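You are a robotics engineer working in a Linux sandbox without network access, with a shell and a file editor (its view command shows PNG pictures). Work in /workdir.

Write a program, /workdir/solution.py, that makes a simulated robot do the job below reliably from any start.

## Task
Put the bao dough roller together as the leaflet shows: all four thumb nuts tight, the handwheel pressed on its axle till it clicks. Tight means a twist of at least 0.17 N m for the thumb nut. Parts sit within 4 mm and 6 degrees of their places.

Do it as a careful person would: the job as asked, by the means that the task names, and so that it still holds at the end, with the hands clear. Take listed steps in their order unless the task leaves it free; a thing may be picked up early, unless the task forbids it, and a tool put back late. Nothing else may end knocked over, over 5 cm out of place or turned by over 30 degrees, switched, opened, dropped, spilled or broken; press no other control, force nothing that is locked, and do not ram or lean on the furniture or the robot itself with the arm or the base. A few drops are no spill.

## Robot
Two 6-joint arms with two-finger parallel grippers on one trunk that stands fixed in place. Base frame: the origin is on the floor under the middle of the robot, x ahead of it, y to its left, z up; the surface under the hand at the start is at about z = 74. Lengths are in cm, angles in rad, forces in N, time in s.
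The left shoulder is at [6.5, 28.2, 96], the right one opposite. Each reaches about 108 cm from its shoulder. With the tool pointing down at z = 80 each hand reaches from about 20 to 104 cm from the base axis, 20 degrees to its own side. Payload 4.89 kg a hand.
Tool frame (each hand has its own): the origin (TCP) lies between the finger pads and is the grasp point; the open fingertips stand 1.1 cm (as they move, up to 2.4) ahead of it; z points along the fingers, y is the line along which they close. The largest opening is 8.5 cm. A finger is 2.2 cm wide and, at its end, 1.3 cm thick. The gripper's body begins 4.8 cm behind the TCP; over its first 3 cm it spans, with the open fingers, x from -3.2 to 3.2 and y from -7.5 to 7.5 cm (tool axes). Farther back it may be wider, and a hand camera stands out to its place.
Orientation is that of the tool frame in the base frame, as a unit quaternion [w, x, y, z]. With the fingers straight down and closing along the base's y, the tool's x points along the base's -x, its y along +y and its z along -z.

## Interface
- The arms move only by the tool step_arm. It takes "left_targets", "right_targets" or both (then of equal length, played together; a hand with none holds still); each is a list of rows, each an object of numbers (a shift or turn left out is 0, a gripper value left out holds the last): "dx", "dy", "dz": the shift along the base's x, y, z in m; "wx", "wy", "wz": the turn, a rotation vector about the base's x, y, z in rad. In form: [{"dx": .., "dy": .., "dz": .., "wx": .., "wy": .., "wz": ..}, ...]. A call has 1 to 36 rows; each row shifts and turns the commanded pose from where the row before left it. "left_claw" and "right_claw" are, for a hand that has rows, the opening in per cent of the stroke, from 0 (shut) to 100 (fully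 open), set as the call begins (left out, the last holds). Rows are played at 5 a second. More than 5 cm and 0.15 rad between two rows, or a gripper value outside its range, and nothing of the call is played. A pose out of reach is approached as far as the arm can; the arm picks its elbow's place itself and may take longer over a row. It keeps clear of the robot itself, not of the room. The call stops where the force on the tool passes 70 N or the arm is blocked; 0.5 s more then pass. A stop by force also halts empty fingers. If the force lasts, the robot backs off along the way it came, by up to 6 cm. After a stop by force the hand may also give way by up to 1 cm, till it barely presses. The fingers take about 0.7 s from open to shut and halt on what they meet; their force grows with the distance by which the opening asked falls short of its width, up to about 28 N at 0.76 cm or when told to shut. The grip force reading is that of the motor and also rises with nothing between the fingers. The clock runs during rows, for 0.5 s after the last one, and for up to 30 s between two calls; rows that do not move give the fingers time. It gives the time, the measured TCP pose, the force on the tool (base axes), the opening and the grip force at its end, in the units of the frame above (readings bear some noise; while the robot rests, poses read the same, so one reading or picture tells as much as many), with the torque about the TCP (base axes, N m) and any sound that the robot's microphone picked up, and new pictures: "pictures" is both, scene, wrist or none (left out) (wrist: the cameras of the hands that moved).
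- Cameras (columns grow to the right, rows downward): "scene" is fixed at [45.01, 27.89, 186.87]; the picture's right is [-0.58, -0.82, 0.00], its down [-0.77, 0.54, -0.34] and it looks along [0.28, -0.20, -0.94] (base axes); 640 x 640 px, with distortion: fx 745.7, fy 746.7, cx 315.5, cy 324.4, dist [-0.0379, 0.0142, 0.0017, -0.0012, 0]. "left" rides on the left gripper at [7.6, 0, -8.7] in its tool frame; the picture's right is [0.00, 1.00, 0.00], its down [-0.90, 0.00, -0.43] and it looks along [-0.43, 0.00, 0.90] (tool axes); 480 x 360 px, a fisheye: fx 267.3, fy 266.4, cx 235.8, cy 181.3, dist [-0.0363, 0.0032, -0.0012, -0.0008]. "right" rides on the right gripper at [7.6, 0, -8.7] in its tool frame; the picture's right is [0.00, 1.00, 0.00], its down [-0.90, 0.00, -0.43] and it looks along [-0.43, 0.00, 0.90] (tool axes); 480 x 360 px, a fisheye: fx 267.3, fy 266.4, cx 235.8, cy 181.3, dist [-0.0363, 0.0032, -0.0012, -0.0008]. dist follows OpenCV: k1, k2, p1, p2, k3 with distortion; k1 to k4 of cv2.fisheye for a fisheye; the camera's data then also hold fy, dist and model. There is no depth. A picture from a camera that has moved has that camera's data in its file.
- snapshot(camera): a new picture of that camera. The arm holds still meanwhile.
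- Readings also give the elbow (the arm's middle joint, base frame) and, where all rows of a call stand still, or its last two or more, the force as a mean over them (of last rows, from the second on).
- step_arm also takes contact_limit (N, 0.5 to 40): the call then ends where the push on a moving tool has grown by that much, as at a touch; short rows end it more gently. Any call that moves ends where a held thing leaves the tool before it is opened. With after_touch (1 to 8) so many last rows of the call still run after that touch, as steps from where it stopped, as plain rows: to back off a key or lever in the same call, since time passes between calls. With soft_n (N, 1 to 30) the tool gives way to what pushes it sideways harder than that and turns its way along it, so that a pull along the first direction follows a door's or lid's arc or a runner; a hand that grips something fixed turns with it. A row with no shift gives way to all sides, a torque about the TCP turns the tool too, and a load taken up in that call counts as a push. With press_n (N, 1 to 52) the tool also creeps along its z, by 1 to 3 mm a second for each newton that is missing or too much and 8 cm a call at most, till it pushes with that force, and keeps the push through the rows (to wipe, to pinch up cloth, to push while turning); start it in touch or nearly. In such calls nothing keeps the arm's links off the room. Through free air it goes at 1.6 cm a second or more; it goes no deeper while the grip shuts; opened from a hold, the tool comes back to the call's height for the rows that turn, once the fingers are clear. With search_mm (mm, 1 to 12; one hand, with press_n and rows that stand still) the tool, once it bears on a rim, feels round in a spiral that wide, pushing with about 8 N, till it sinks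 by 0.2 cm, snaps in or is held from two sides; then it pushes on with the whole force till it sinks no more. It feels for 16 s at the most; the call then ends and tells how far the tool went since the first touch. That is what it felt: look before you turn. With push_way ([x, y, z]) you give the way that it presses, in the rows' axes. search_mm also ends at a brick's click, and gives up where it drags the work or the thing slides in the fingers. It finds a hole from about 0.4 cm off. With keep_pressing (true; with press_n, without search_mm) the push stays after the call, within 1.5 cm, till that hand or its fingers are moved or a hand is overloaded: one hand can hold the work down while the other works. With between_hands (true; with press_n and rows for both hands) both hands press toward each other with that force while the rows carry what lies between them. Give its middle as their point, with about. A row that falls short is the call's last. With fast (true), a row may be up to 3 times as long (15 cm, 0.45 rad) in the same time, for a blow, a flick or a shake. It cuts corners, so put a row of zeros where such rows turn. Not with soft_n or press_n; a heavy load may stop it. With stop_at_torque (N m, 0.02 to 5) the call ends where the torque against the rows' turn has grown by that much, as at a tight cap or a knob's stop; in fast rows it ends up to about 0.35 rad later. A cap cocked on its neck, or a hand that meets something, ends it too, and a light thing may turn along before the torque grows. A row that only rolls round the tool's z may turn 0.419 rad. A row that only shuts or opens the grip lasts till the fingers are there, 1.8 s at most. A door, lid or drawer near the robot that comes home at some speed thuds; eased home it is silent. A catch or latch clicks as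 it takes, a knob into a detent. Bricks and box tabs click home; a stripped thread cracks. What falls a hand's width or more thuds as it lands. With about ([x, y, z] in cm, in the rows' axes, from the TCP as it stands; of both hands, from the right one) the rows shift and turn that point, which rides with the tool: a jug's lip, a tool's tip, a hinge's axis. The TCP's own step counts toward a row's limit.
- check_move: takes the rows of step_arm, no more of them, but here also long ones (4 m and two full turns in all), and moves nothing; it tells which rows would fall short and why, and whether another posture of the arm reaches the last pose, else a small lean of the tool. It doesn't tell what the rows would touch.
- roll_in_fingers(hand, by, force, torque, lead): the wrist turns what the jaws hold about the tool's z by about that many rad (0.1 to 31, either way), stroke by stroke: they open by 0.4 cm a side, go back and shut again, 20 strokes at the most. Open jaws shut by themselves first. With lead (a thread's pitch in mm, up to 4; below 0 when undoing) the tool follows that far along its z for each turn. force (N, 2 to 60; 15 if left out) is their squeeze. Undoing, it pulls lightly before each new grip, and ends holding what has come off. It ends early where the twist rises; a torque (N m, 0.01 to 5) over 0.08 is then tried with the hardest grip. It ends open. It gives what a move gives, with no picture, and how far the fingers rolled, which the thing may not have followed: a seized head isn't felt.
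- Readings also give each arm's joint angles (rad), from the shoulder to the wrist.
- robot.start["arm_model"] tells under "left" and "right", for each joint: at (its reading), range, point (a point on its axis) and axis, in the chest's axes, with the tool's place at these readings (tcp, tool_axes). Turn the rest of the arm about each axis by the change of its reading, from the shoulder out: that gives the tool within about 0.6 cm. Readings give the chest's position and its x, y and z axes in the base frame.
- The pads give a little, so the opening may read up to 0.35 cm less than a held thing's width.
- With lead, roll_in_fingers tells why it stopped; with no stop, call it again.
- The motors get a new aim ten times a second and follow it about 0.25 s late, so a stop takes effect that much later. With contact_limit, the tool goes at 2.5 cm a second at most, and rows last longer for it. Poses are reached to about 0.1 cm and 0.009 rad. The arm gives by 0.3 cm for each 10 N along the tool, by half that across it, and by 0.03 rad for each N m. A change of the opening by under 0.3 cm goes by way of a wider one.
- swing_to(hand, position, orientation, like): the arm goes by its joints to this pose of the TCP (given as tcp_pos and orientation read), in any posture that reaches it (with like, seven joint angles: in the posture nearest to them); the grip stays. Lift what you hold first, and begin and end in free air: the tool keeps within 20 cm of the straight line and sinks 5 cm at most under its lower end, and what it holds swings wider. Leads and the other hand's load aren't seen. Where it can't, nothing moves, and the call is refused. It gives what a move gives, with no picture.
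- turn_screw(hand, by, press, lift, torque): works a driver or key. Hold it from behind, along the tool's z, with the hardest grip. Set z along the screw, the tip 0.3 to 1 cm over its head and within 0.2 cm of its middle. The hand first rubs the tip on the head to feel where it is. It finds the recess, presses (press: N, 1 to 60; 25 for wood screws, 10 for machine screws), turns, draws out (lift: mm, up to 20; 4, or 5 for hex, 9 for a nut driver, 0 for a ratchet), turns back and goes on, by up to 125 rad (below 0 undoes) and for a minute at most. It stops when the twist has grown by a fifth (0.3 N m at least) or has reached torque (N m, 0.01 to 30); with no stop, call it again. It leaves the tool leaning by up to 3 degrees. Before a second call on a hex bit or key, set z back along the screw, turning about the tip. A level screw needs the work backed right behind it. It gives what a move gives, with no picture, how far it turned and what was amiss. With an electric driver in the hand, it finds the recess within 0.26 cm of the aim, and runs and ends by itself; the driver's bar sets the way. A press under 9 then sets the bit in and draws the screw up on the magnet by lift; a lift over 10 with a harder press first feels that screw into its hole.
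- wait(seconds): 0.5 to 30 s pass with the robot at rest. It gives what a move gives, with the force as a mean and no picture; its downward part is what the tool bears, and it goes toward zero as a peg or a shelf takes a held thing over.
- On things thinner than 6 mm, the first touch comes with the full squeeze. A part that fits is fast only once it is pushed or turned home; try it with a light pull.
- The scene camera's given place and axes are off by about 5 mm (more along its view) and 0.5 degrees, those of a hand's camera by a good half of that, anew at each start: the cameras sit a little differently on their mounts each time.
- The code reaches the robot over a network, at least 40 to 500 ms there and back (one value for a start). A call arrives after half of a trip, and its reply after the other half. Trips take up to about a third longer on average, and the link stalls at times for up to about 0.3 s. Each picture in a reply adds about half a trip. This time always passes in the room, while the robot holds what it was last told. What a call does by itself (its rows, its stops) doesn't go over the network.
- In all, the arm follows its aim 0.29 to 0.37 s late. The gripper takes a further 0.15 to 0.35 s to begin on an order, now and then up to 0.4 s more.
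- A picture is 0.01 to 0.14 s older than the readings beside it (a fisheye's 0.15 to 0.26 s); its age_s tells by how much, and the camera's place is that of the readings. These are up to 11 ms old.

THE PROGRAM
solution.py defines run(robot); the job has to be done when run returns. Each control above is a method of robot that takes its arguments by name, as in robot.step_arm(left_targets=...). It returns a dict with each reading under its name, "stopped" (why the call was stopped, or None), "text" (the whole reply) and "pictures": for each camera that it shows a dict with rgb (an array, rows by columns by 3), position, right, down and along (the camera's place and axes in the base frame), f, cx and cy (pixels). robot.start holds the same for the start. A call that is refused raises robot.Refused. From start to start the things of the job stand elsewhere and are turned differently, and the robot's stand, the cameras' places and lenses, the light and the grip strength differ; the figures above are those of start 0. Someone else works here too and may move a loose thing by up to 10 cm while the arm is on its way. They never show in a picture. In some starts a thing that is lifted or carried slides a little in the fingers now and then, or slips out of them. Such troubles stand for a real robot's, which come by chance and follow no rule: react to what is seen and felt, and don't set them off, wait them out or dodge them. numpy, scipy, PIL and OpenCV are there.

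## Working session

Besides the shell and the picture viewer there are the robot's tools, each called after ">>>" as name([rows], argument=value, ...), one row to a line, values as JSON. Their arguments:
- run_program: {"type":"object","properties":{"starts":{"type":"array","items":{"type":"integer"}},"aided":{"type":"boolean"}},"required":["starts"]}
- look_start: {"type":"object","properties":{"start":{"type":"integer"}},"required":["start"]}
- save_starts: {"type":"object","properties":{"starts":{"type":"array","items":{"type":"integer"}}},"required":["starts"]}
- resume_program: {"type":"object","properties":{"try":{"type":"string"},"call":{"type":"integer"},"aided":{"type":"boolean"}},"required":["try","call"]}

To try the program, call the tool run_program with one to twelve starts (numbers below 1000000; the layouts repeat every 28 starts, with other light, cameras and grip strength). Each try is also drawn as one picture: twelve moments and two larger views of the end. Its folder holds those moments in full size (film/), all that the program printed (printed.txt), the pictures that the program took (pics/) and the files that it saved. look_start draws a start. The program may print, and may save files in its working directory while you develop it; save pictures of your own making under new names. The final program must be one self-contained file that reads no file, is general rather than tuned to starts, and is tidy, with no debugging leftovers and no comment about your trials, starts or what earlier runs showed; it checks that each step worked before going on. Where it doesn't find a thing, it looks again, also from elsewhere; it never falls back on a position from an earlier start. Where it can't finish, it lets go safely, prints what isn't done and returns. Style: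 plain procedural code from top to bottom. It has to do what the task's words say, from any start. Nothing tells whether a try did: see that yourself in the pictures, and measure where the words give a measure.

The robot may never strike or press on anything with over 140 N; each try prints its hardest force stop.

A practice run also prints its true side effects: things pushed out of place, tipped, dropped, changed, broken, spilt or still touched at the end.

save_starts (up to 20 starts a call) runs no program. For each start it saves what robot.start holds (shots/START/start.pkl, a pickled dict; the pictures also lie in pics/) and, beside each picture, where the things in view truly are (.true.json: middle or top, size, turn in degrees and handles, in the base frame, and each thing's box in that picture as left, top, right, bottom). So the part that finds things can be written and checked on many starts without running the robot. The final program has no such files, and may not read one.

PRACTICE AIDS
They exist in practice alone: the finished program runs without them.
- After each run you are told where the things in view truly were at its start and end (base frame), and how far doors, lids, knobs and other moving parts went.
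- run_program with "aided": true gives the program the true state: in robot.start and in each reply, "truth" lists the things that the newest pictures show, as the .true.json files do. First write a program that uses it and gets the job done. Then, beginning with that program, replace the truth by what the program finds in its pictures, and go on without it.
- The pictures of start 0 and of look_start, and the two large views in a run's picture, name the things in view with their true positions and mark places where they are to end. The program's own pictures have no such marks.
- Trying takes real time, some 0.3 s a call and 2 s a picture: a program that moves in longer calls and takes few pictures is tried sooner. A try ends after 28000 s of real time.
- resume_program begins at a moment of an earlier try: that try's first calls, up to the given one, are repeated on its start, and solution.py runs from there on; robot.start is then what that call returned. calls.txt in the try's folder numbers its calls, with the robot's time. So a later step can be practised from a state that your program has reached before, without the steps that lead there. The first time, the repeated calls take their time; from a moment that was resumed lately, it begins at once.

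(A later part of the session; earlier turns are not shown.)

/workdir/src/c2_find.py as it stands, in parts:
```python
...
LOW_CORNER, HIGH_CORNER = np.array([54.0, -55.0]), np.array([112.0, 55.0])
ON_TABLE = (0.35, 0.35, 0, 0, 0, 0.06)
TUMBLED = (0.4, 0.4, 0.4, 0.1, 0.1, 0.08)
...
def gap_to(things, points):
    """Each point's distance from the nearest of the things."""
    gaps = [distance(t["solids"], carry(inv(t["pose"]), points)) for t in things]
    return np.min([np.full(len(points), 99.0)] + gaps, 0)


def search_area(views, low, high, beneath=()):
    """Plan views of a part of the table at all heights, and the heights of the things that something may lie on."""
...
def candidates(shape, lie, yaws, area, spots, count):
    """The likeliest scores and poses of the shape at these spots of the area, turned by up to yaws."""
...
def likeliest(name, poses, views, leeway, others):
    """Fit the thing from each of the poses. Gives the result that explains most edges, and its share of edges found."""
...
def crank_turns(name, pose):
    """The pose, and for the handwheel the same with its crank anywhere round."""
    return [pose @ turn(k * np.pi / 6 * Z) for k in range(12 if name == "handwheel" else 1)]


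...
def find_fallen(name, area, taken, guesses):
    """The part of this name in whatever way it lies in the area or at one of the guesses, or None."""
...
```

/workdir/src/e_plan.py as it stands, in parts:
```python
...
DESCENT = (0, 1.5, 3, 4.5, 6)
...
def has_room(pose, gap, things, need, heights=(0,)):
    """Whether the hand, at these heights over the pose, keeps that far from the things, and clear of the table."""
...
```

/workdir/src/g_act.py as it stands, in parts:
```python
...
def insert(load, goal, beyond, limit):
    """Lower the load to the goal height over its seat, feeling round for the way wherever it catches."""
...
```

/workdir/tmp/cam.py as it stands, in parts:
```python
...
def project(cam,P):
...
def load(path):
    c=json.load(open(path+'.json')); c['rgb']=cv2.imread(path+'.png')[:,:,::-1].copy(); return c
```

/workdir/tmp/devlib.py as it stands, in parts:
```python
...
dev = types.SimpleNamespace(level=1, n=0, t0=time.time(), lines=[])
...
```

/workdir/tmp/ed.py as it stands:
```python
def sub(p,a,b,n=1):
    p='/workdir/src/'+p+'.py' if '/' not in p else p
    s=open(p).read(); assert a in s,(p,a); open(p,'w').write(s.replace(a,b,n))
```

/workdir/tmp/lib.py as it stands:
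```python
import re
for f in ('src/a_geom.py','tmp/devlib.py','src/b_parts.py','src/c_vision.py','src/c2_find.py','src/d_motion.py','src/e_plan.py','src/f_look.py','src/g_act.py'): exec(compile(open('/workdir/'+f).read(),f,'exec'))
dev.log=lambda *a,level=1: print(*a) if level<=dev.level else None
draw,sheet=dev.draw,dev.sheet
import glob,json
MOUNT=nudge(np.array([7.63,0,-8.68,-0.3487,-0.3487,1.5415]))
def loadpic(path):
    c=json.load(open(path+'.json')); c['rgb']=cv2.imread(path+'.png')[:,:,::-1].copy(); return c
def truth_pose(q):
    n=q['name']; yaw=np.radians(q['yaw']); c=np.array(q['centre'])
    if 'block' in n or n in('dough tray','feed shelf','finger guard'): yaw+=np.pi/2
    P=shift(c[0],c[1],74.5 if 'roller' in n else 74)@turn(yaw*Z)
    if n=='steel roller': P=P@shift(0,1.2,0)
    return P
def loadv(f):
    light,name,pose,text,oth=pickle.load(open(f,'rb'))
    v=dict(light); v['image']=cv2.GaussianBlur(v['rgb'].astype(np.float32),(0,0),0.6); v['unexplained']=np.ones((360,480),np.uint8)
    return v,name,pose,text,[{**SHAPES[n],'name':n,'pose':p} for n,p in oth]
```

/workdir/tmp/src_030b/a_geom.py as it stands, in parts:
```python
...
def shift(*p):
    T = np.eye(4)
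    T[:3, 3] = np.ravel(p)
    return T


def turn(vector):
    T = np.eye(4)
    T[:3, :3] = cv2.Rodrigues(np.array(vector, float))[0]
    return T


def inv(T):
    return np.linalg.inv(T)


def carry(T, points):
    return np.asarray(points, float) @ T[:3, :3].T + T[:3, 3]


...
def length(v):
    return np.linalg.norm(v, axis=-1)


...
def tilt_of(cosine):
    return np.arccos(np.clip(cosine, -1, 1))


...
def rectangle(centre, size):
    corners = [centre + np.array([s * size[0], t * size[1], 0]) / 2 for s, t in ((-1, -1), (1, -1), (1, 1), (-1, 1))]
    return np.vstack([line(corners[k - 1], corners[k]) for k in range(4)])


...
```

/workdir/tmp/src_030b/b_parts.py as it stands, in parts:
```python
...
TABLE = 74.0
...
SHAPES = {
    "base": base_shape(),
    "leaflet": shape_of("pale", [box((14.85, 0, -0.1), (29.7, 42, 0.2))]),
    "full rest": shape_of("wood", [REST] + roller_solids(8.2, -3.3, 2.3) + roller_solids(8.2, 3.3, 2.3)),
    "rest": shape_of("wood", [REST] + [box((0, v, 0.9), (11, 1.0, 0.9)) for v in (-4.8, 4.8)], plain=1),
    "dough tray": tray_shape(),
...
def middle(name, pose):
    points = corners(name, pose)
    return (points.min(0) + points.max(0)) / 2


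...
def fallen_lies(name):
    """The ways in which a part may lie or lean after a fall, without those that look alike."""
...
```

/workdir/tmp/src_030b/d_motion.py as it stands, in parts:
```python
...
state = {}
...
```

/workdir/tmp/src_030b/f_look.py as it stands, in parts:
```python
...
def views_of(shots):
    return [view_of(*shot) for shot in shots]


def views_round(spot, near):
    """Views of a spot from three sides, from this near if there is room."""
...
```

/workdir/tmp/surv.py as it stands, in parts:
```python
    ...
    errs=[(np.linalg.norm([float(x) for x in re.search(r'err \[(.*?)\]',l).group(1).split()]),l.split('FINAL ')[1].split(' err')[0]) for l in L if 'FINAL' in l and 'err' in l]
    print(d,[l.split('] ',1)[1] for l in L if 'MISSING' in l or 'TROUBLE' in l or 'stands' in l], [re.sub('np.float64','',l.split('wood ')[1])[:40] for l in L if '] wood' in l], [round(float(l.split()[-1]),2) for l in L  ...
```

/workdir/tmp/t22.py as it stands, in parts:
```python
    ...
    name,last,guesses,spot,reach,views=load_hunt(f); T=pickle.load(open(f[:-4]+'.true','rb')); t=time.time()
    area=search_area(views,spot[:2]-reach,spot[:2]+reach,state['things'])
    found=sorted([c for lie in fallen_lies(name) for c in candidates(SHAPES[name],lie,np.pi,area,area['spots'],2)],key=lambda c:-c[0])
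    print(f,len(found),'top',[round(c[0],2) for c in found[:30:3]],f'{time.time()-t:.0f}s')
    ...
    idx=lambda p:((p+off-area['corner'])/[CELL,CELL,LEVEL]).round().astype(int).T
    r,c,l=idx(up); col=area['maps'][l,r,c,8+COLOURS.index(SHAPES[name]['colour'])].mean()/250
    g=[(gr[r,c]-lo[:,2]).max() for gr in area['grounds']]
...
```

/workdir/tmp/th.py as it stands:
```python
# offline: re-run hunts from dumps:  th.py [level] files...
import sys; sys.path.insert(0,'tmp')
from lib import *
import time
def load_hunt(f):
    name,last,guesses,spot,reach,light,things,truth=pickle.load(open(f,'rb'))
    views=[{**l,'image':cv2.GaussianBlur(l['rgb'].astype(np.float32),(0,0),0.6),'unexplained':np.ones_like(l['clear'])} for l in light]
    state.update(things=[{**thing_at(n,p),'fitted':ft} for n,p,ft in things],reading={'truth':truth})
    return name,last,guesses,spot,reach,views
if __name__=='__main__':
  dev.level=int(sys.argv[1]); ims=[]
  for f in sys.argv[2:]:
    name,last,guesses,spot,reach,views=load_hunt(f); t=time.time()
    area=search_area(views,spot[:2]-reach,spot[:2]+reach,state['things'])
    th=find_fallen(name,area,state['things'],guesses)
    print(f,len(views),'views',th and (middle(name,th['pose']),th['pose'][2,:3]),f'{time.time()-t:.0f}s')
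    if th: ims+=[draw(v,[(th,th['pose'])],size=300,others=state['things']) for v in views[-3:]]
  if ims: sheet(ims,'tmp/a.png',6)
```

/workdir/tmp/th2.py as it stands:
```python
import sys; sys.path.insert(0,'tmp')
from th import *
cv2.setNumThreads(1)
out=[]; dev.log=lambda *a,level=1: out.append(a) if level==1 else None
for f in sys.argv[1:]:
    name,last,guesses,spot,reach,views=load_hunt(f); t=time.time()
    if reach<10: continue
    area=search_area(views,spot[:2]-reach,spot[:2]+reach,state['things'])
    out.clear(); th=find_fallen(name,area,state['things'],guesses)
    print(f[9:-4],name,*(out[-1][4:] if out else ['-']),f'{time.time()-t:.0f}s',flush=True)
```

View /workdir/tmp/a.png

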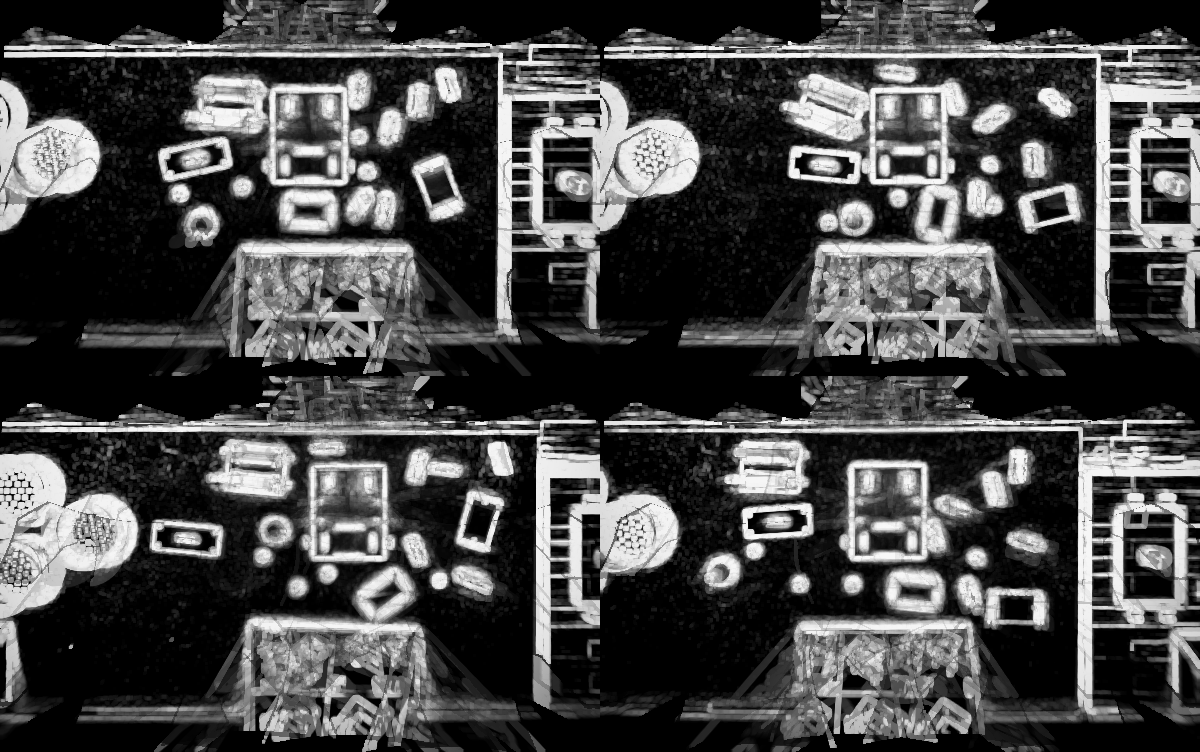

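```bash
cd /workdir; grep -H "calibrated left" runs/0[23]*/log.txt | sed 's/runs.//; s/.log.txt:.*left//' | cut -c1-62 | awk '{print}' | grep -v "74.[45].* -\?0. *-\?0. *-\?0.00\?[012]\?\]" | head -30; cat tmp/cam.py | sed -n 1,40p; python3 - <<'E'
import json
print(json.load(open('/workdir/shots/22/pics/000_scene.true.json')))
E
```

```text
022_start3 [79.523 -7.979] [-0.  0.  0.] [-0.142  0.27  -0.325
022_start7 [79.514  2.018] [-0.     0.    -0.001] [ 0.063 -0.0
023_start13 [74.518 -2.981] [-0.     0.    -0.002] [-0.013  0.
023_start16 [74.485  2.005] [-0.  0. -0.] [ 0.096 -0.138 -0.00
023_start22 [74.5    2.044] [-0.  0.  0.] [ 0.018  0.129 -0.70
023_start5 [74.491  2.009] [-0.  0.  0.] [ 0.054  0.316 -0.069
025_start0 [74.527  2.065] [0.    0.    0.001] [ 0.06  -0.206 
025_start13 [74.486 -2.971] [-0.  0.  0.] [-0.012  0.387 -0.53
025_start16 [74.517  2.038] [-0.  0.  0.] [ 0.069 -0.18  -0.02
025_start17 [74.478  2.026] [-0.  0.  0.] [ 0.046  0.077 -0.15
025_start22 [74.5   2.03] [-0.  0. -0.] [ 0.015  0.148 -0.719]
025_start5 [74.499  2.009] [ 0.  0. -0.] [ 0.036  0.321 -0.067
027_start1 [74.51   7.018] [-0.  0. -0.] [ 0.004 -0.298 -0.009
027_start20 [74.502  2.015] [-0.  0. -0.] [-0.106 -0.063  0.08
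028_start10 [74.501 -2.98 ] [-0.     0.    -0.001] [ 0.185  0.
028_start11 [74.5   2.03] [-0.     0.     0.002] [ 0.111 -0.08
028_start12 [74.509  2.   ] [-0.  0.  0.] [-0.304 -0.236 -0.15
028_start2 [74.501  2.005] [-0.     0.     0.001] [-0.258 -0.0
028_start4 [74.496 12.029] [-0.     0.    -0.001] [ 0.186  0.2
028_start6 [74.502 -2.952] [-0.     0.    -0.002] [0.438 0.009
028_start8 [74.497  7.02 ] [0. 0. 0.] [-0.152  0.132 -0.706] 0
029_start12 [74.507  2.032] [-0.  0.  0.] [-0.287 -0.163 -0.16
029_start30 [74.502  2.02 ] [0. 0. 0.] [ 0.038  0.127 -0.485] 
029_start32 [74.501 12.027] [ 0.  0. -0.] [-0.133 -0.164 -0.67
029_start34 [74.468 -2.98 ] [0.    0.    0.001] [-0.054  0.011
029_start36 [74.49   7.017] [-0.     0.    -0.001] [ 0.028 -0.
029_start38 [74.508 -2.986] [-0.  0. -0.] [0.082 0.07  0.014] 
029_start39 [74.486  2.022] [-0.     0.    -0.001] [ 0.059 -0.
029_start42 [74.495  2.019] [-0.     0.     0.001] [-0.187  0.
030_start43 [74.507  2.035] [0. 0. 0.] [-0.387  0.043 -0.37 ] 
import numpy as np, cv2, json
def rays(cam, px):
    px=np.asarray(px,float).reshape(-1,1,2)
    K=np.array([[cam['f'],0,cam['cx']],[0,cam['fy'],cam['cy']],[0,0,1.]])
    d=np.array(cam['dist'],float)
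    n=(cv2.fisheye.undistortPoints(px,K,d) if cam['model']=='fisheye' else cv2.undistortPoints(px,K,d)).reshape(-1,2)
    return n[:,:1]*np.array(cam['right'])+n[:,1:]*np.array(cam['down'])+np.array(cam['along'])
def on_z(cam,px,z):
    r=rays(cam,px); p=np.array(cam['position'])
    return p+r*((z-p[2])/r[:,2:])
def project(cam,P):
    P=np.asarray(P,float); sh=P.shape[:-1]; P=P.reshape(-1,3)-np.array(cam['position'])
    x=P@np.array(cam['right']); y=P@np.array(cam['down']); z=P@np.array(cam['along'])
    d=cam['dist']
    if cam['model']=='fisheye':
        r=np.hypot(x,y)+1e-12; th=np.arctan2(r,z); t2=th*th
        s=th*(1+t2*(d[0]+t2*(d[1]+t2*(d[2]+t2*d[3]))))/r
        u,v=x*s,y*s
    else:
        a,b=x/z,y/z; r2=a*a+b*b; k=1+r2*(d[0]+r2*(d[1]+r2*d[4]))
        u=a*k+2*d[2]*a*b+d[3]*(r2+2*a*a); v=b*k+d[2]*(r2+2*b*b)+2*d[3]*a*b
    return np.stack([u*cam['f']+cam['cx'],v*cam['fy']+cam['cy']],-1).reshape(sh+(2,))
def tri(cams,pxs):
    A=np.zeros((3,3)); b=np.zeros(3)
    for c,p in zip(cams,pxs):
        r=rays(c,p)[0]; r/=np.linalg.norm(r); M=np.eye(3)-np.outer(r,r); A+=M; b+=M@np.array(c['position'])
    return np.linalg.solve(A,b)
def load(path):
    c=json.load(open(path+'.json')); c['rgb']=cv2.imread(path+'.png')[:,:,::-1].copy(); return c
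{'time_s': 0.0, 'things': [{'name': 'brass block', 'centre': [60.7, -8.4, 75.3], 'size': [1.6, 6.6, 2.6], 'yaw': -124.0, 'tilt': 0, 'foot_top_z': [74.0, 76.6], 'box': [354, 363, 385, 402]}, {'name': 'brass block', 'centre': [70.0, 20.7, 75.3], 'size': [1.6, 6.6, 2.6], 'yaw': 96.0, 'tilt': 0, 'foot_top_z': [74.0, 76.6], 'box': [196, 298, 207, 339]}, {'name': 'white block', 'centre': [79.8, 22.4, 76.0], 'size': [1.6, 6.6, 4.0], 'yaw': 95.0, 'tilt': 0, 'foot_top_z': [74.0, 78.0], 'box': [190, 239, 203, 284]}, {'name': 'white block', 'centre': [59.5, 11.5, 76.0], 'size': [1.6, 6.6, 4.0], 'yaw': -176.0, 'tilt': 0, 'foot_top_z': [74.0, 78.0], 'box': [228, 375, 270, 389]}, {'name': 'black block', 'centre': [65.9, 27.4, 75.2], 'size': [1.6, 6.6, 2.4], 'yaw': 4.0, 'tilt': 0, 'foot_top_z': [74.0, 76.4], 'box': [139, 334, 181, 345]}, {'name': 'black block', 'centre': [77.7, 38.9, 75.2], 'size': [1.6, 6.6, 2.4], 'yaw': 85.0, 'tilt': 0, 'foot_top_z': [74.0, 76.4], 'box': [94, 249, 113, 275]}, {'name': 'wooden roller', 'centre': [62.5, -25.4, 76.3], 'size': [3.6, 3.6, 16.4], 'yaw': -9.0, 'tilt': 90, 'foot_top_z': [74.3, 78.2], 'box': [423, 359, 521, 395]}, {'name': 'steel roller', 'centre': [68.9, -27.6, 76.3], 'size': [3.6, 3.6, 18.8], 'yaw': -9.0, 'tilt': 90, 'foot_top_z': [74.3, 78.2], 'box': [430, 321, 542, 357]}, {'name': 'finger guard', 'centre': [80.7, -35.5, 75.0], 'size': [16.0, 6.6, 2.0], 'yaw': -84.0, 'tilt': 0, 'foot_top_z': [74.0, 76.0], 'box': [481, 259, 574, 300]}, {'name': 'feed shelf', 'centre': [92.3, 25.8, 75.0], 'size': [12.0, 7.2, 2.0], 'yaw': -36.0, 'tilt': 0, 'foot_top_z': [74.0, 76.0], 'box': [148, 158, 224, 234]}, {'name': 'dough tray', 'centre': [92.4, 14.1, 75.1], 'size': [11.0, 6.6, 2.2], 'yaw': -177.0, 'tilt': 0, 'foot_top_z': [74.0, 76.2], 'box': [231, 167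, 271, 229]}, {'name': 'thumb nut', 'centre': [97.0, 7.4, 74.7], 'size': [2.2, 2.1, 1.4], 'yaw': 16.0, 'tilt': 0, 'foot_top_z': [74.0, 75.4], 'box': [284, 170, 296, 185]}, {'name': 'thumb nut', 'centre': [85.3, -22.5, 74.7], 'size': [2.2, 2.1, 1.4], 'yaw': -21.0, 'tilt': 0, 'foot_top_z': [74.0, 75.4], 'box': [448, 242, 463, 256]}, {'name': 'thumb nut', 'centre': [79.0, -20.2, 74.7], 'size': [2.2, 2.1, 1.4], 'yaw': -19.0, 'tilt': 0, 'foot_top_z': [74.0, 75.4], 'box': [434, 275, 449, 289]}, {'name': 'thumb nut', 'centre': [99.4, -27.4, 74.7], 'size': [2.2, 2.1, 1.4], 'yaw': 71.0, 'tilt': 0, 'foot_top_z': [74.0, 75.4], 'box': [476, 169, 490, 183]}, {'name': 'handwheel', 'centre': [93.7, 1.4, 76.1], 'size': [5.6, 5.6, 4.2], 'yaw': 176.0, 'tilt': 0, 'foot_top_z': [74.0, 78.2], 'box': [306, 180, 338, 213]}]}
```

```bash
cd /workdir; cat > tmp/t24.py <<'E'
import sys; sys.path.insert(0,'tmp')
import cam, cv2, numpy as np, glob
ims=[]
for n in range(28):
    c=cam.load(f'shots/{n}/pics/000_scene')
    xs,ys=np.arange(45,130,0.5),np.arange(75,-85,-0.5)
    P=np.stack(np.broadcast_arrays(xs[::-1,None],ys[None],74.),-1)
    px=cam.project(c,P).astype(np.float32)
    im=cv2.remap(c['rgb'],px,None,cv2.INTER_LINEAR)
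    for x in (55,60): im[int((129.5-x)*2),::4]=(255,0,255)
    for y in (-44,44): im[::4,int((75-y)*2)]=(255,0,255)
    cv2.putText(im,str(n),(3,14),0,0.5,(255,0,0),2); ims.append(im)
M=np.vstack([np.hstack((ims+[ims[0]*0]*2)[k*5:k*5+5]) for k in range(6)])
cv2.imwrite('tmp/a.png',M[:,:,::-1])
E
python3 tmp/t24.py
```

```text
(no output)
```

View /workdir/tmp/a.png

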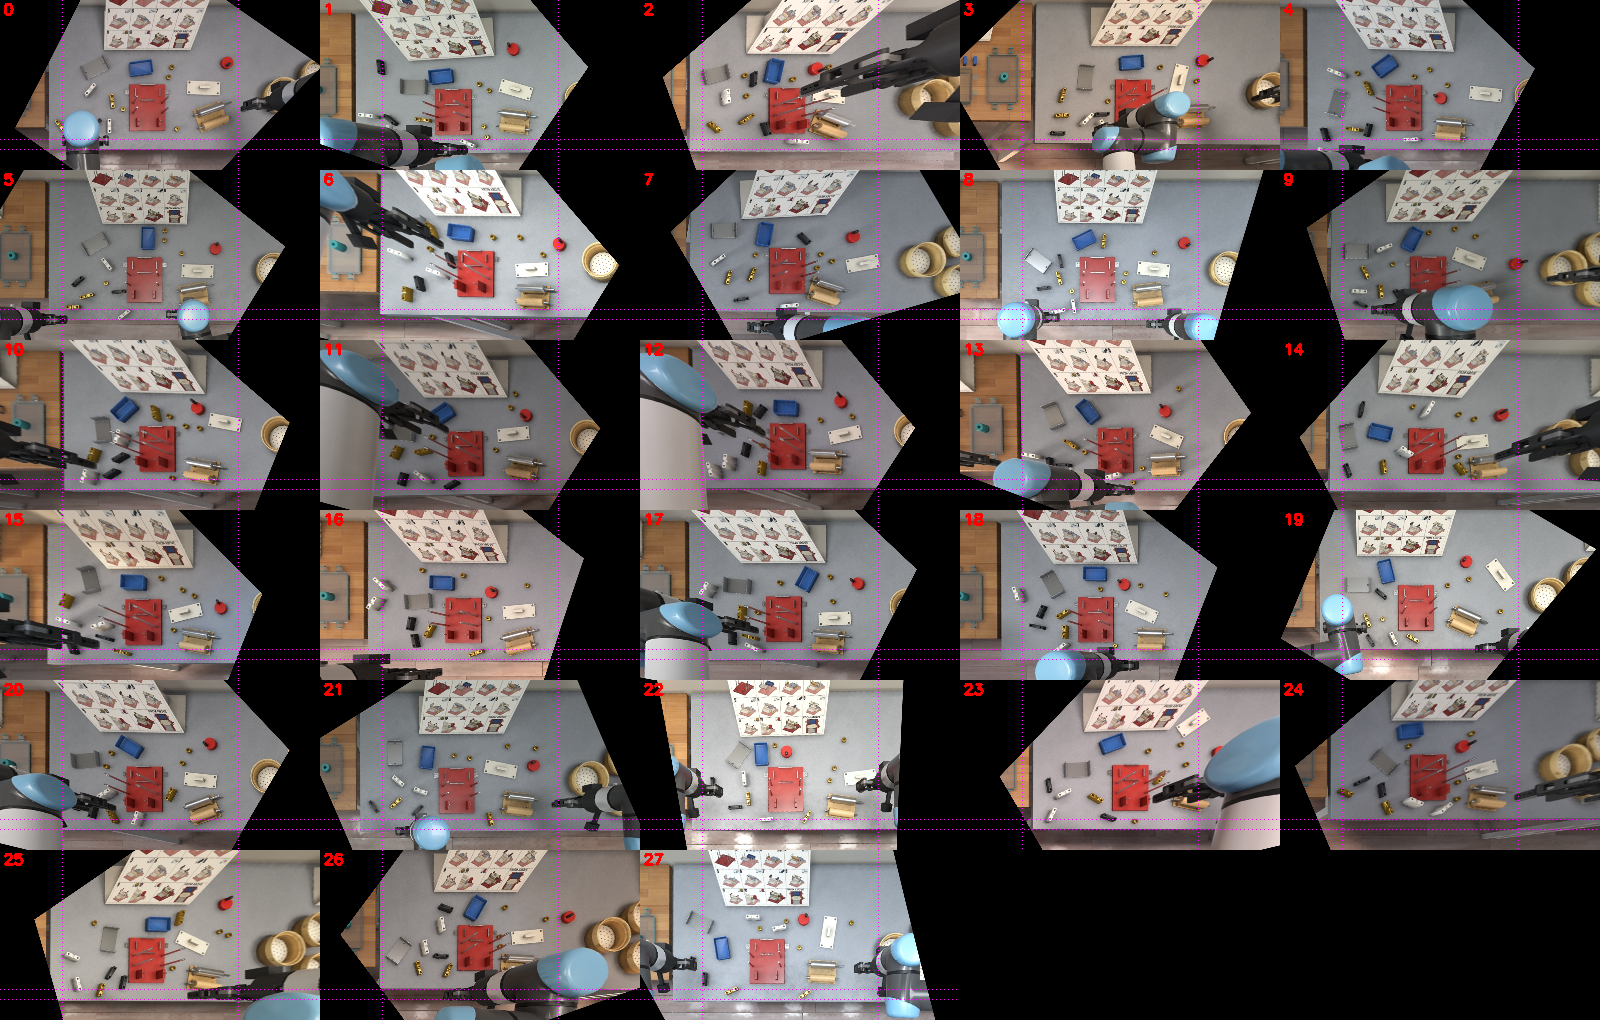

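```bash
cd /workdir
cd tmp; python3 - <<'E'
from ed import sub
sub('b_parts','''STUDS = [(u, v)''','''BENCH = np.array([(-20, -52, 0), (38, 48, 0)])    # corners of the free table top, from the base that is screwed to it
STUDS = [(u, v)''')
sub('c_vision','''    """The view with the edges of these things ruled out, and with them the leaflet's print and the nuts' knurls."""
    unexplained = np.ones_like(view["clear"])
    for thing in things:
''','''    """The view less the edges of these things, the leaflet's print, the nuts' knurls and all beyond the table."""
    unexplained = np.ones_like(view["clear"])
    for thing in things:
        if thing["name"] == "base":
            rim = carry(thing["pose"], rectangle(BENCH.mean(0), BENCH[1] - BENCH[0] - 1.2)[:, :3])
            unexplained &= cv2.fillPoly(np.zeros_like(unexplained), [project(view, rim).astype(np.int32)], 1)
''')
sub('c2_find','''LOW_CORNER, HIGH_CORNER = np.array([54.0, -55.0]), np.array([112.0, 55.0])
''','''AHEAD = np.array([(54.0, -55.0), (112.0, 55.0)])
''')
sub('c2_find','''    low, high = np.maximum(low, LOW_CORNER), np.minimum(high, HIGH_CORNER)
''','')
sub('c2_find','''    found = [c for lie in fallen_lies(name) for c in candidates(SHAPES[name], lie, np.pi, area, area["spots"], 2)]
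''','''    shaded = {**SHAPES[name], "colour": SHAPES[name]["colour"].replace("pale", "grey")}
    found = [c for lie in fallen_lies(name) for c in candidates(shaded, lie, np.pi, area, area["spots"], 2)]
''')
sub('e_plan','''def free_places(things):
    places = np.array([(x, y, TABLE) for x in range(61, 92, 2) for y in range(-44, 45, 2)], float)
    return places[gap_to(things, places + 0.5 * Z) > 3]
''','''def bench():
    return carry(state["base"], BENCH)[:, :2]


def inland(points):
    """How far the points are from the nearest edge of the free table top."""
    low, high = bench()
    return np.minimum(points[:, :2] - low, high - points[:, :2]).min(1)


def free_places(things):
    places = carry(state["base"], [(u, v, 0) for u in range(-13, 18, 2) for v in range(-42, 41, 2)])
    return places[gap_to(things, places + 0.5 * Z) > 3]
''')
sub('e_plan','''(abs(wrist[0, 1]) < 48 or wrist[0, 2] > TABLE + 15)''','''(wrist[0, 1] > bench()[0, 1] + 6 or wrist[0, 2] > TABLE + 15)''')
sub('e_plan','''    room = np.min([gap_to(avoid, places + 0.5 * Z), places[:, 0] - LOW_CORNER[0], 50 - np.abs(places[:, 1])], 0)
''','''    room = np.minimum(gap_to(avoid, places + 0.5 * Z), inland(places))
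''')
sub('f_look','''search_area(views_of(shots), LOW_CORNER, HIGH_CORNER)''','''search_area(views_of(shots), *AHEAD)''')
sub('f_look','''    area = search_area(views, LOW_CORNER, HIGH_CORNER)
    find_stands''','''    area = search_area(views, *bench())
    find_stands''')
sub('f_look','''            area = search_area(views, LOW_CORNER, HIGH_CORNER)


''','''            area = search_area(views, *bench())


''')
sub('f_look','''            area = search_area(views, LOW_CORNER, HIGH_CORNER)
            area["spots"] = area["spots"][gap_to(state["things"], area["spots"] + 0.4 * Z) > 0.3]
            thing = find_fallen(name, area, state["things"], [])
''','''            thing = find_fallen(name, search_area(views, *bench(), state["things"]), state["things"], [])
''')
E
cd ..; grep -n "LOW_CORNER\|HIGH_CORNER" src/* tmp/*.py | cut -c1-120
sed -i "s/candidates(SHAPES\[name\],lie/candidates(SH,lie/; s/^    area=search_area/    SH={**SHAPES[name],'colour':SHAPES[name]['colour'].replace('pale','grey')}\n    area=search_area/; s/COLOURS.index(SHAPES\[name\]\['colour'\])/COLOURS.index(SH['colour'])/" tmp/t22.py
(python3 tmp/t22.py runs/030_start43/h0369.pkl > tmp/o1.txt 2>&1 & python3 tmp/t22.py runs/030_start49/h0176.pkl runs/030_start52/h0140.pkl > tmp/o2.txt 2>&1; wait); cat tmp/o1.txt tmp/o2.txt | sed 's/np.float64//g'
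```

```text
tmp/t17.py:8:    base=find('base',search_area(views_of(shots),LOW_CORNER,HIGH_CORNER),[],yaws=0.6)
tmp/t18.py:8:    base=find('base',search_area(views_of(shots),LOW_CORNER,HIGH_CORNER),[],yaws=0.6)
tmp/t8.py:9:    base=find('base',search_area(views_of(shots),LOW_CORNER,HIGH_CORNER),[],yaws=0.6)
runs/030_start43/h0369.pkl 132 top [(0.58), (0.5), (0.44), (0.38), (0.35), (0.33), (0.32), (0.3), (0.29), (0.27)] 59s
   rank 49 score 0.22 d 1.8 [ 0.372 -0.241  0.286]
   rank 89 score 0.18 d 2.5 [-0.128  0.259  0.139]
   rank 71 score 0.19 d 4.0 [-0.128 -0.241 -0.434]
   rank 67 score 0.2 d 4.2 [-0.128 -0.241 -0.256]
   true: colour 0.48 edges 0.38 104 rest 8.217650939857108 est [(8.194158554077175), (9.39919872283938)]
runs/030_start49/h0176.pkl 132 top [(0.41), (0.4), (0.35), (0.34), (0.33), (0.33), (0.32), (0.32), (0.32), (0.31)] 47s
   rank 0 score 0.41 d 1.3 [-0.053  0.083 -0.613]
   rank 17 score 0.32 d 2.3 [-0.053  0.584 -1.319]
   rank 58 score 0.28 d 2.4 [ 0.447 -0.916 -1.319]
   rank 39 score 0.29 d 2.5 [ 0.448  0.584 -0.426]
   true: colour 0.73 edges 0.57 108 rest 0.9174829932746462 est [(0.35007319450381225), (1.6000331878662166)]
runs/030_start52/h0140.pkl 132 top [(0.42), (0.38), (0.37), (0.35), (0.34), (0.33), (0.32), (0.31), (0.3), (0.29)] 42s
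   rank 3 score 0.38 d 8.3 [-0.516  1.75   0.253]
   rank 9 score 0.35 d 10.7 [-2.016  4.251 -0.26 ]
   rank 29 score 0.28 d 10.9 [-2.015  4.248  1.661]
   rank 50 score 0.27 d 11.3 [-3.013  4.749  2.787]
   true: colour 0.52 edges 0.65 67 rest 0.3468486826635484 est [(0.6497339248657514), (0.6497339248657514)]
```

```bash
cd /workdir; cd tmp; python3 - <<'E'
from ed import sub
sub('c2_find','''key=lambda c: -c[0])[:30]]''','''key=lambda c: -c[0])[:70]]''')
E
cd ..; sed -i 's/LOW_CORNER,HIGH_CORNER/*AHEAD/' tmp/t17.py tmp/t18.py tmp/t8.py
(python3 tmp/th2.py runs/030_start43/h0369.pkl > tmp/o1.txt 2>&1 & python3 tmp/th2.py runs/030_start49/h0176.pkl runs/030_start52/h0140.pkl > tmp/o2.txt 2>&1; wait); cat tmp/o1.txt tmp/o2.txt; cat tmp/t18.py
```

```text
start43/h0369 finger guard [-0.028 -0.002 -1.   ] 0.33 err [-0.28  4.66 -9.99] tilt 22 59s
start49/h0176 feed shelf [-0.52  -0.599  0.609] 0.77 err [-0.03  0.01  0.03] tilt 52 50s
start52/h0140 feed shelf [-1.    -0.014  0.004] 0.4 err [-0.49  1.79 -0.32] tilt 90 38s
import sys; sys.path.insert(0,'tmp')
from lib import *
import lib,pickle,time
for s in sys.argv[1:]:
    truth,log=pickle.load(open(f'runs/009_start{s}/survey.pkl','rb'))
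    state.update(mount={h:MOUNT for h in SIDE},things=[],reading={'truth':truth})
    shots=log[:4]+log[7:11]
    base=find('base',search_area(views_of(shots),*AHEAD),[],yaws=0.6)
    for h,l in (('left',log[:7]),('right',log[7:])):
        base['pose'],c,sup=calibrate(views_of(l),base['pose']); state['mount'][h]=MOUNT@c
    state['base']=base['pose']; state['things'].append(base)
    lib.find_base=lambda: shots
    lib.sweep=lambda yaw: print('SWEEP wanted',missing()) or []
    dev.level=1; _l=dev.log; dev.log=lambda *a,level=1: print(*a) if a[0]=="wood" else None; take_stock(); views=views_of(shots); print(s,missing())
    for t in loose():
        if 'roller' in t['name']:
            p,sup=fit(t,t['pose'],views,ON_TABLE,others(t))
            print(' ',t['name'],dev.err(t),'refined',dev.err({**t,'pose':p}),round(sup,2))
        else: print(' ',t['name'].split()[0],dev.err(t),end=';')
    print()
```

```bash
cd /workdir; python3 tmp/th.py 2 runs/030_start43/h0369.pkl > tmp/o1.txt 2>&1; python3 - <<'E'
import re,numpy as np
rows=[]
for l in open('/workdir/tmp/o1.txt'):
    m=re.search(r'tried.*?\[(.*?)\] \[(.*?)\] (.*)',l)
    if m: rows.append((np.linalg.norm(np.array(m[1].split(),float)-[75.3,-2.8,85.1]),l.strip()))
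for d,l in sorted(rows)[:8]: print(round(d,1),l)
E
python3 - <<'E'
import sys; sys.path.insert(0,'tmp')
from th import *
f='runs/030_start43/h0369.pkl'
name,last,guesses,spot,reach,views=load_hunt(f); T=pickle.load(open(f[:-4]+'.true','rb'))
sheet([draw(v,[(SHAPES[name],T)],size=500,others=state['things']) for v in views],'tmp/a.png',3)
E
```

```text
0.2 tried finger guard [75.159 -2.77  85.233] [-0.144  0.205  0.968] 0.35 484 1
0.2 tried finger guard [75.13  -2.707 85.166] [-0.107 -0.178 -0.978] 0.32 391 -11
0.6 tried finger guard [75.503 -2.6   84.585] [-0.22  -0.028  0.975] 0.19 482 -76
4.1 tried finger guard [78.567 -2.003 82.678] [-0.996 -0.054  0.068] 0.19 328 -52
4.8 tried finger guard [74.758  1.935 85.676] [ 0.001 -0.046  0.999] 0.11 401 -97
5.0 tried finger guard [74.971  2.146 84.777] [0.092 0.005 0.996] 0.14 378 -80
5.1 tried finger guard [75.317  2.074 86.722] [ 0.031 -0.028  0.999] 0.07 423 -117
5.2 tried finger guard [75.215  2.204 83.638] [ 0.028 -0.002  1.   ] 0.15 285 -57
```

View /workdir/tmp/a.png

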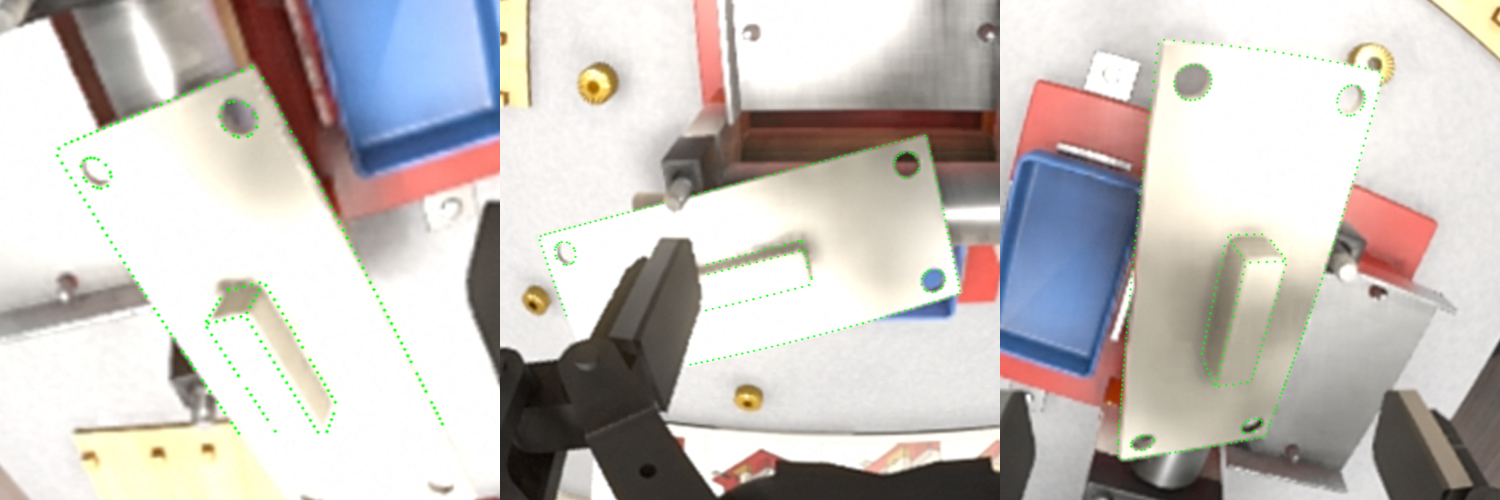

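```bash
cd /workdir; cd tmp; python3 - <<'E'
from ed import sub
sub('c2_find','''    """Fit the thing from each of the poses. Gives the result that explains most edges, and its share of edges found."""''',
'''    """Fit the thing from each pose. Gives each result and its share of edges found, those that explain most first."""''')
sub('c2_find','''    return max(results, key=lambda result: result[0])[1:]
''','''    return [result[1:] for result in sorted(results, key=lambda result: -result[0])]
''')
sub('c2_find','''(support - 0.35) * count''','''(support - 0.3) * count''')
sub('c2_find','''def crank_turns(name, pose):
    """The pose, and for the handwheel the same with its crank anywhere round."""
    return [pose @ turn(k * np.pi / 6 * Z) for k in range(12 if name == "handwheel" else 1)]
''','''def crank_turns(name, pose):
    """The pose, and for the handwheel the same with its crank anywhere round."""
    return [pose @ turn(k * np.pi / 6 * Z) for k in range(12 if name == "handwheel" else 1)]


def flips(name, pose):
    """The poses that may be taken for this one: turned over about the thing's middle or about its lowest layer."""
    poses = [pose @ shift(pivot) @ turn(np.pi * axis) @ shift(-pivot)
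             for pivot, axis in [*product([middle(name, np.eye(4))], (X, Y, Z)), (0.2 * Z, X)]]
    return [pose for pose in poses if pose[2, 2] > min(lie[2, 2] for lie in fallen_lies(name)) - 0.1]
''')
sub('c2_find','''area["views"], ON_TABLE, taken)[0])
''','''area["views"], ON_TABLE, taken)[0][0])
''')
sub('c2_find','''    if not poses:
        return None
    pose = likeliest(name, poses, views, TUMBLED, taken)[0]
    centre = shift(middle(name, np.eye(4)))
    flips = [pose @ centre @ turn(np.pi * axis) @ inv(centre) for axis in (X, Y, Z)]
    flips = [flip for flip in flips if flip[2, 2] > min(lie[2, 2] for lie in fallen_lies(name)) - 0.1]
    pose, support = likeliest(name, crank_turns(name, pose) + flips, views, TUMBLED, taken)
''','''    if not poses:
        return None
    poses = [other for pose, _ in likeliest(name, poses, views, TUMBLED, taken)[:3]
             for other in crank_turns(name, pose) + flips(name, pose)]
    pose, support = likeliest(name, poses, views, TUMBLED, taken)[0]
''')
E
cd ..; (python3 tmp/th2.py runs/030_start43/h0369.pkl > tmp/o1.txt 2>&1 & python3 tmp/th2.py runs/030_start52/h0140.pkl > tmp/o2.txt 2>&1; wait); cat tmp/o1.txt tmp/o2.txt
```

```text
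start43/h0369 finger guard [-0.321 -0.206 -0.925] 0.57 err [ 0.6  -0.21 -1.23] tilt 22 39s
start52/h0140 feed shelf [-1.     0.015 -0.022] 0.59 err [ 0.01  0.1  -0.37] tilt 90 35s
```

```bash
cd /workdir; cd tmp; python3 - <<'E'
from ed import sub
sub('f_look','''def views_round(spot, near):
    """Views of a spot from three sides, from this near if there is room."""''','''def views_round(spot, near, things):
    """Views of a spot from three sides, from this near if the things leave room."""''')
sub('f_look','''has_room(pose, 8.5, state["things"], 2, DESCENT)''','''has_room(pose, 8.5, things, 2, DESCENT)''')
sub('f_look','''    spot, views = np.array([*middle(name, last)[:2], TABLE + 2]), []
    for reach, near in ((14, 16), (3, 9)):
        views += views_round(spot, near)
''','''    spot, views, found = np.array([*middle(name, last)[:2], TABLE + 2]), [], []
    for reach, near in ((14, 16), (3, 9)):
        views += views_round(spot, near, state["things"] + found)
''')
sub('f_look','''        guesses, spot = [thing["pose"]], middle(name, thing["pose"])
''','''        guesses, spot, found = [thing["pose"]], middle(name, thing["pose"]), [thing]
''')
sub('f_look','''    state["things"].append(thing)


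def look_again''','''    state["things"] += found


def look_again''')
sub('g_act','''views_round(middle(name, seat), 9))''','''views_round(middle(name, seat), 9, state["things"]))''')
E
cd ..; cat > tmp/th5.py <<'E'
# regression over saved hunts whose area holds the true thing: th5.py part nparts far|close
import sys; sys.path.insert(0,'tmp')
from th import *
cv2.setNumThreads(1)
out=[]; dev.log=lambda *a,level=1: out.append(a) if level==1 else None
files=[];seen=set()
for f in sorted(glob.glob('runs/028_*/h*.pkl')+glob.glob('runs/030_*/h*.pkl')):
    name,last,guesses,spot,reach,light,things,truth=pickle.load(open(f,'rb'))
    if (reach>10)!=(sys.argv[3]=='far'): continue
    known=[middle(n,p) for n,p,_ in things if n==name]
    T=[q for q in truth or [] if q['name']==name and np.abs(np.array(q['centre'][:2])-spot[:2]).max()<reach and all(length(k-q['centre'])>1.5 for k in known)]
    if T and (f[:16],name,tuple(np.round(T[0]['centre']))) not in seen:
        seen.add((f[:16],name,tuple(np.round(T[0]['centre'])))); files.append((f,T[0]['tilt']))
for f,tilt in files[int(sys.argv[1])::int(sys.argv[2])]:
    name,last,guesses,spot,reach,views=load_hunt(f); t=time.time()
    area=search_area(views,spot[:2]-reach,spot[:2]+reach,state['things'])
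    out.clear(); th=find_fallen(name,area,state['things'],guesses)
    print(f[5:-4],name,*(out[-1][4:] if out else ['-']),'mine',th and round(np.degrees(tilt_of(th['pose'][2,2]))),f'{time.time()-t:.0f}s',flush=True)
E
export OMP_NUM_THREADS=1 OPENBLAS_NUM_THREADS=1; (python3 tmp/th5.py 0 2 far > tmp/o1.txt 2>&1 & python3 tmp/th5.py 1 2 far > tmp/o2.txt 2>&1; wait); cat tmp/o1.txt tmp/o2.txt | sort -k2,3 | cut -c1-140
```

```text
Still running in the background as job /tmp/bash_jobs.1000/69f47f20e2ff (pid 3486).
```

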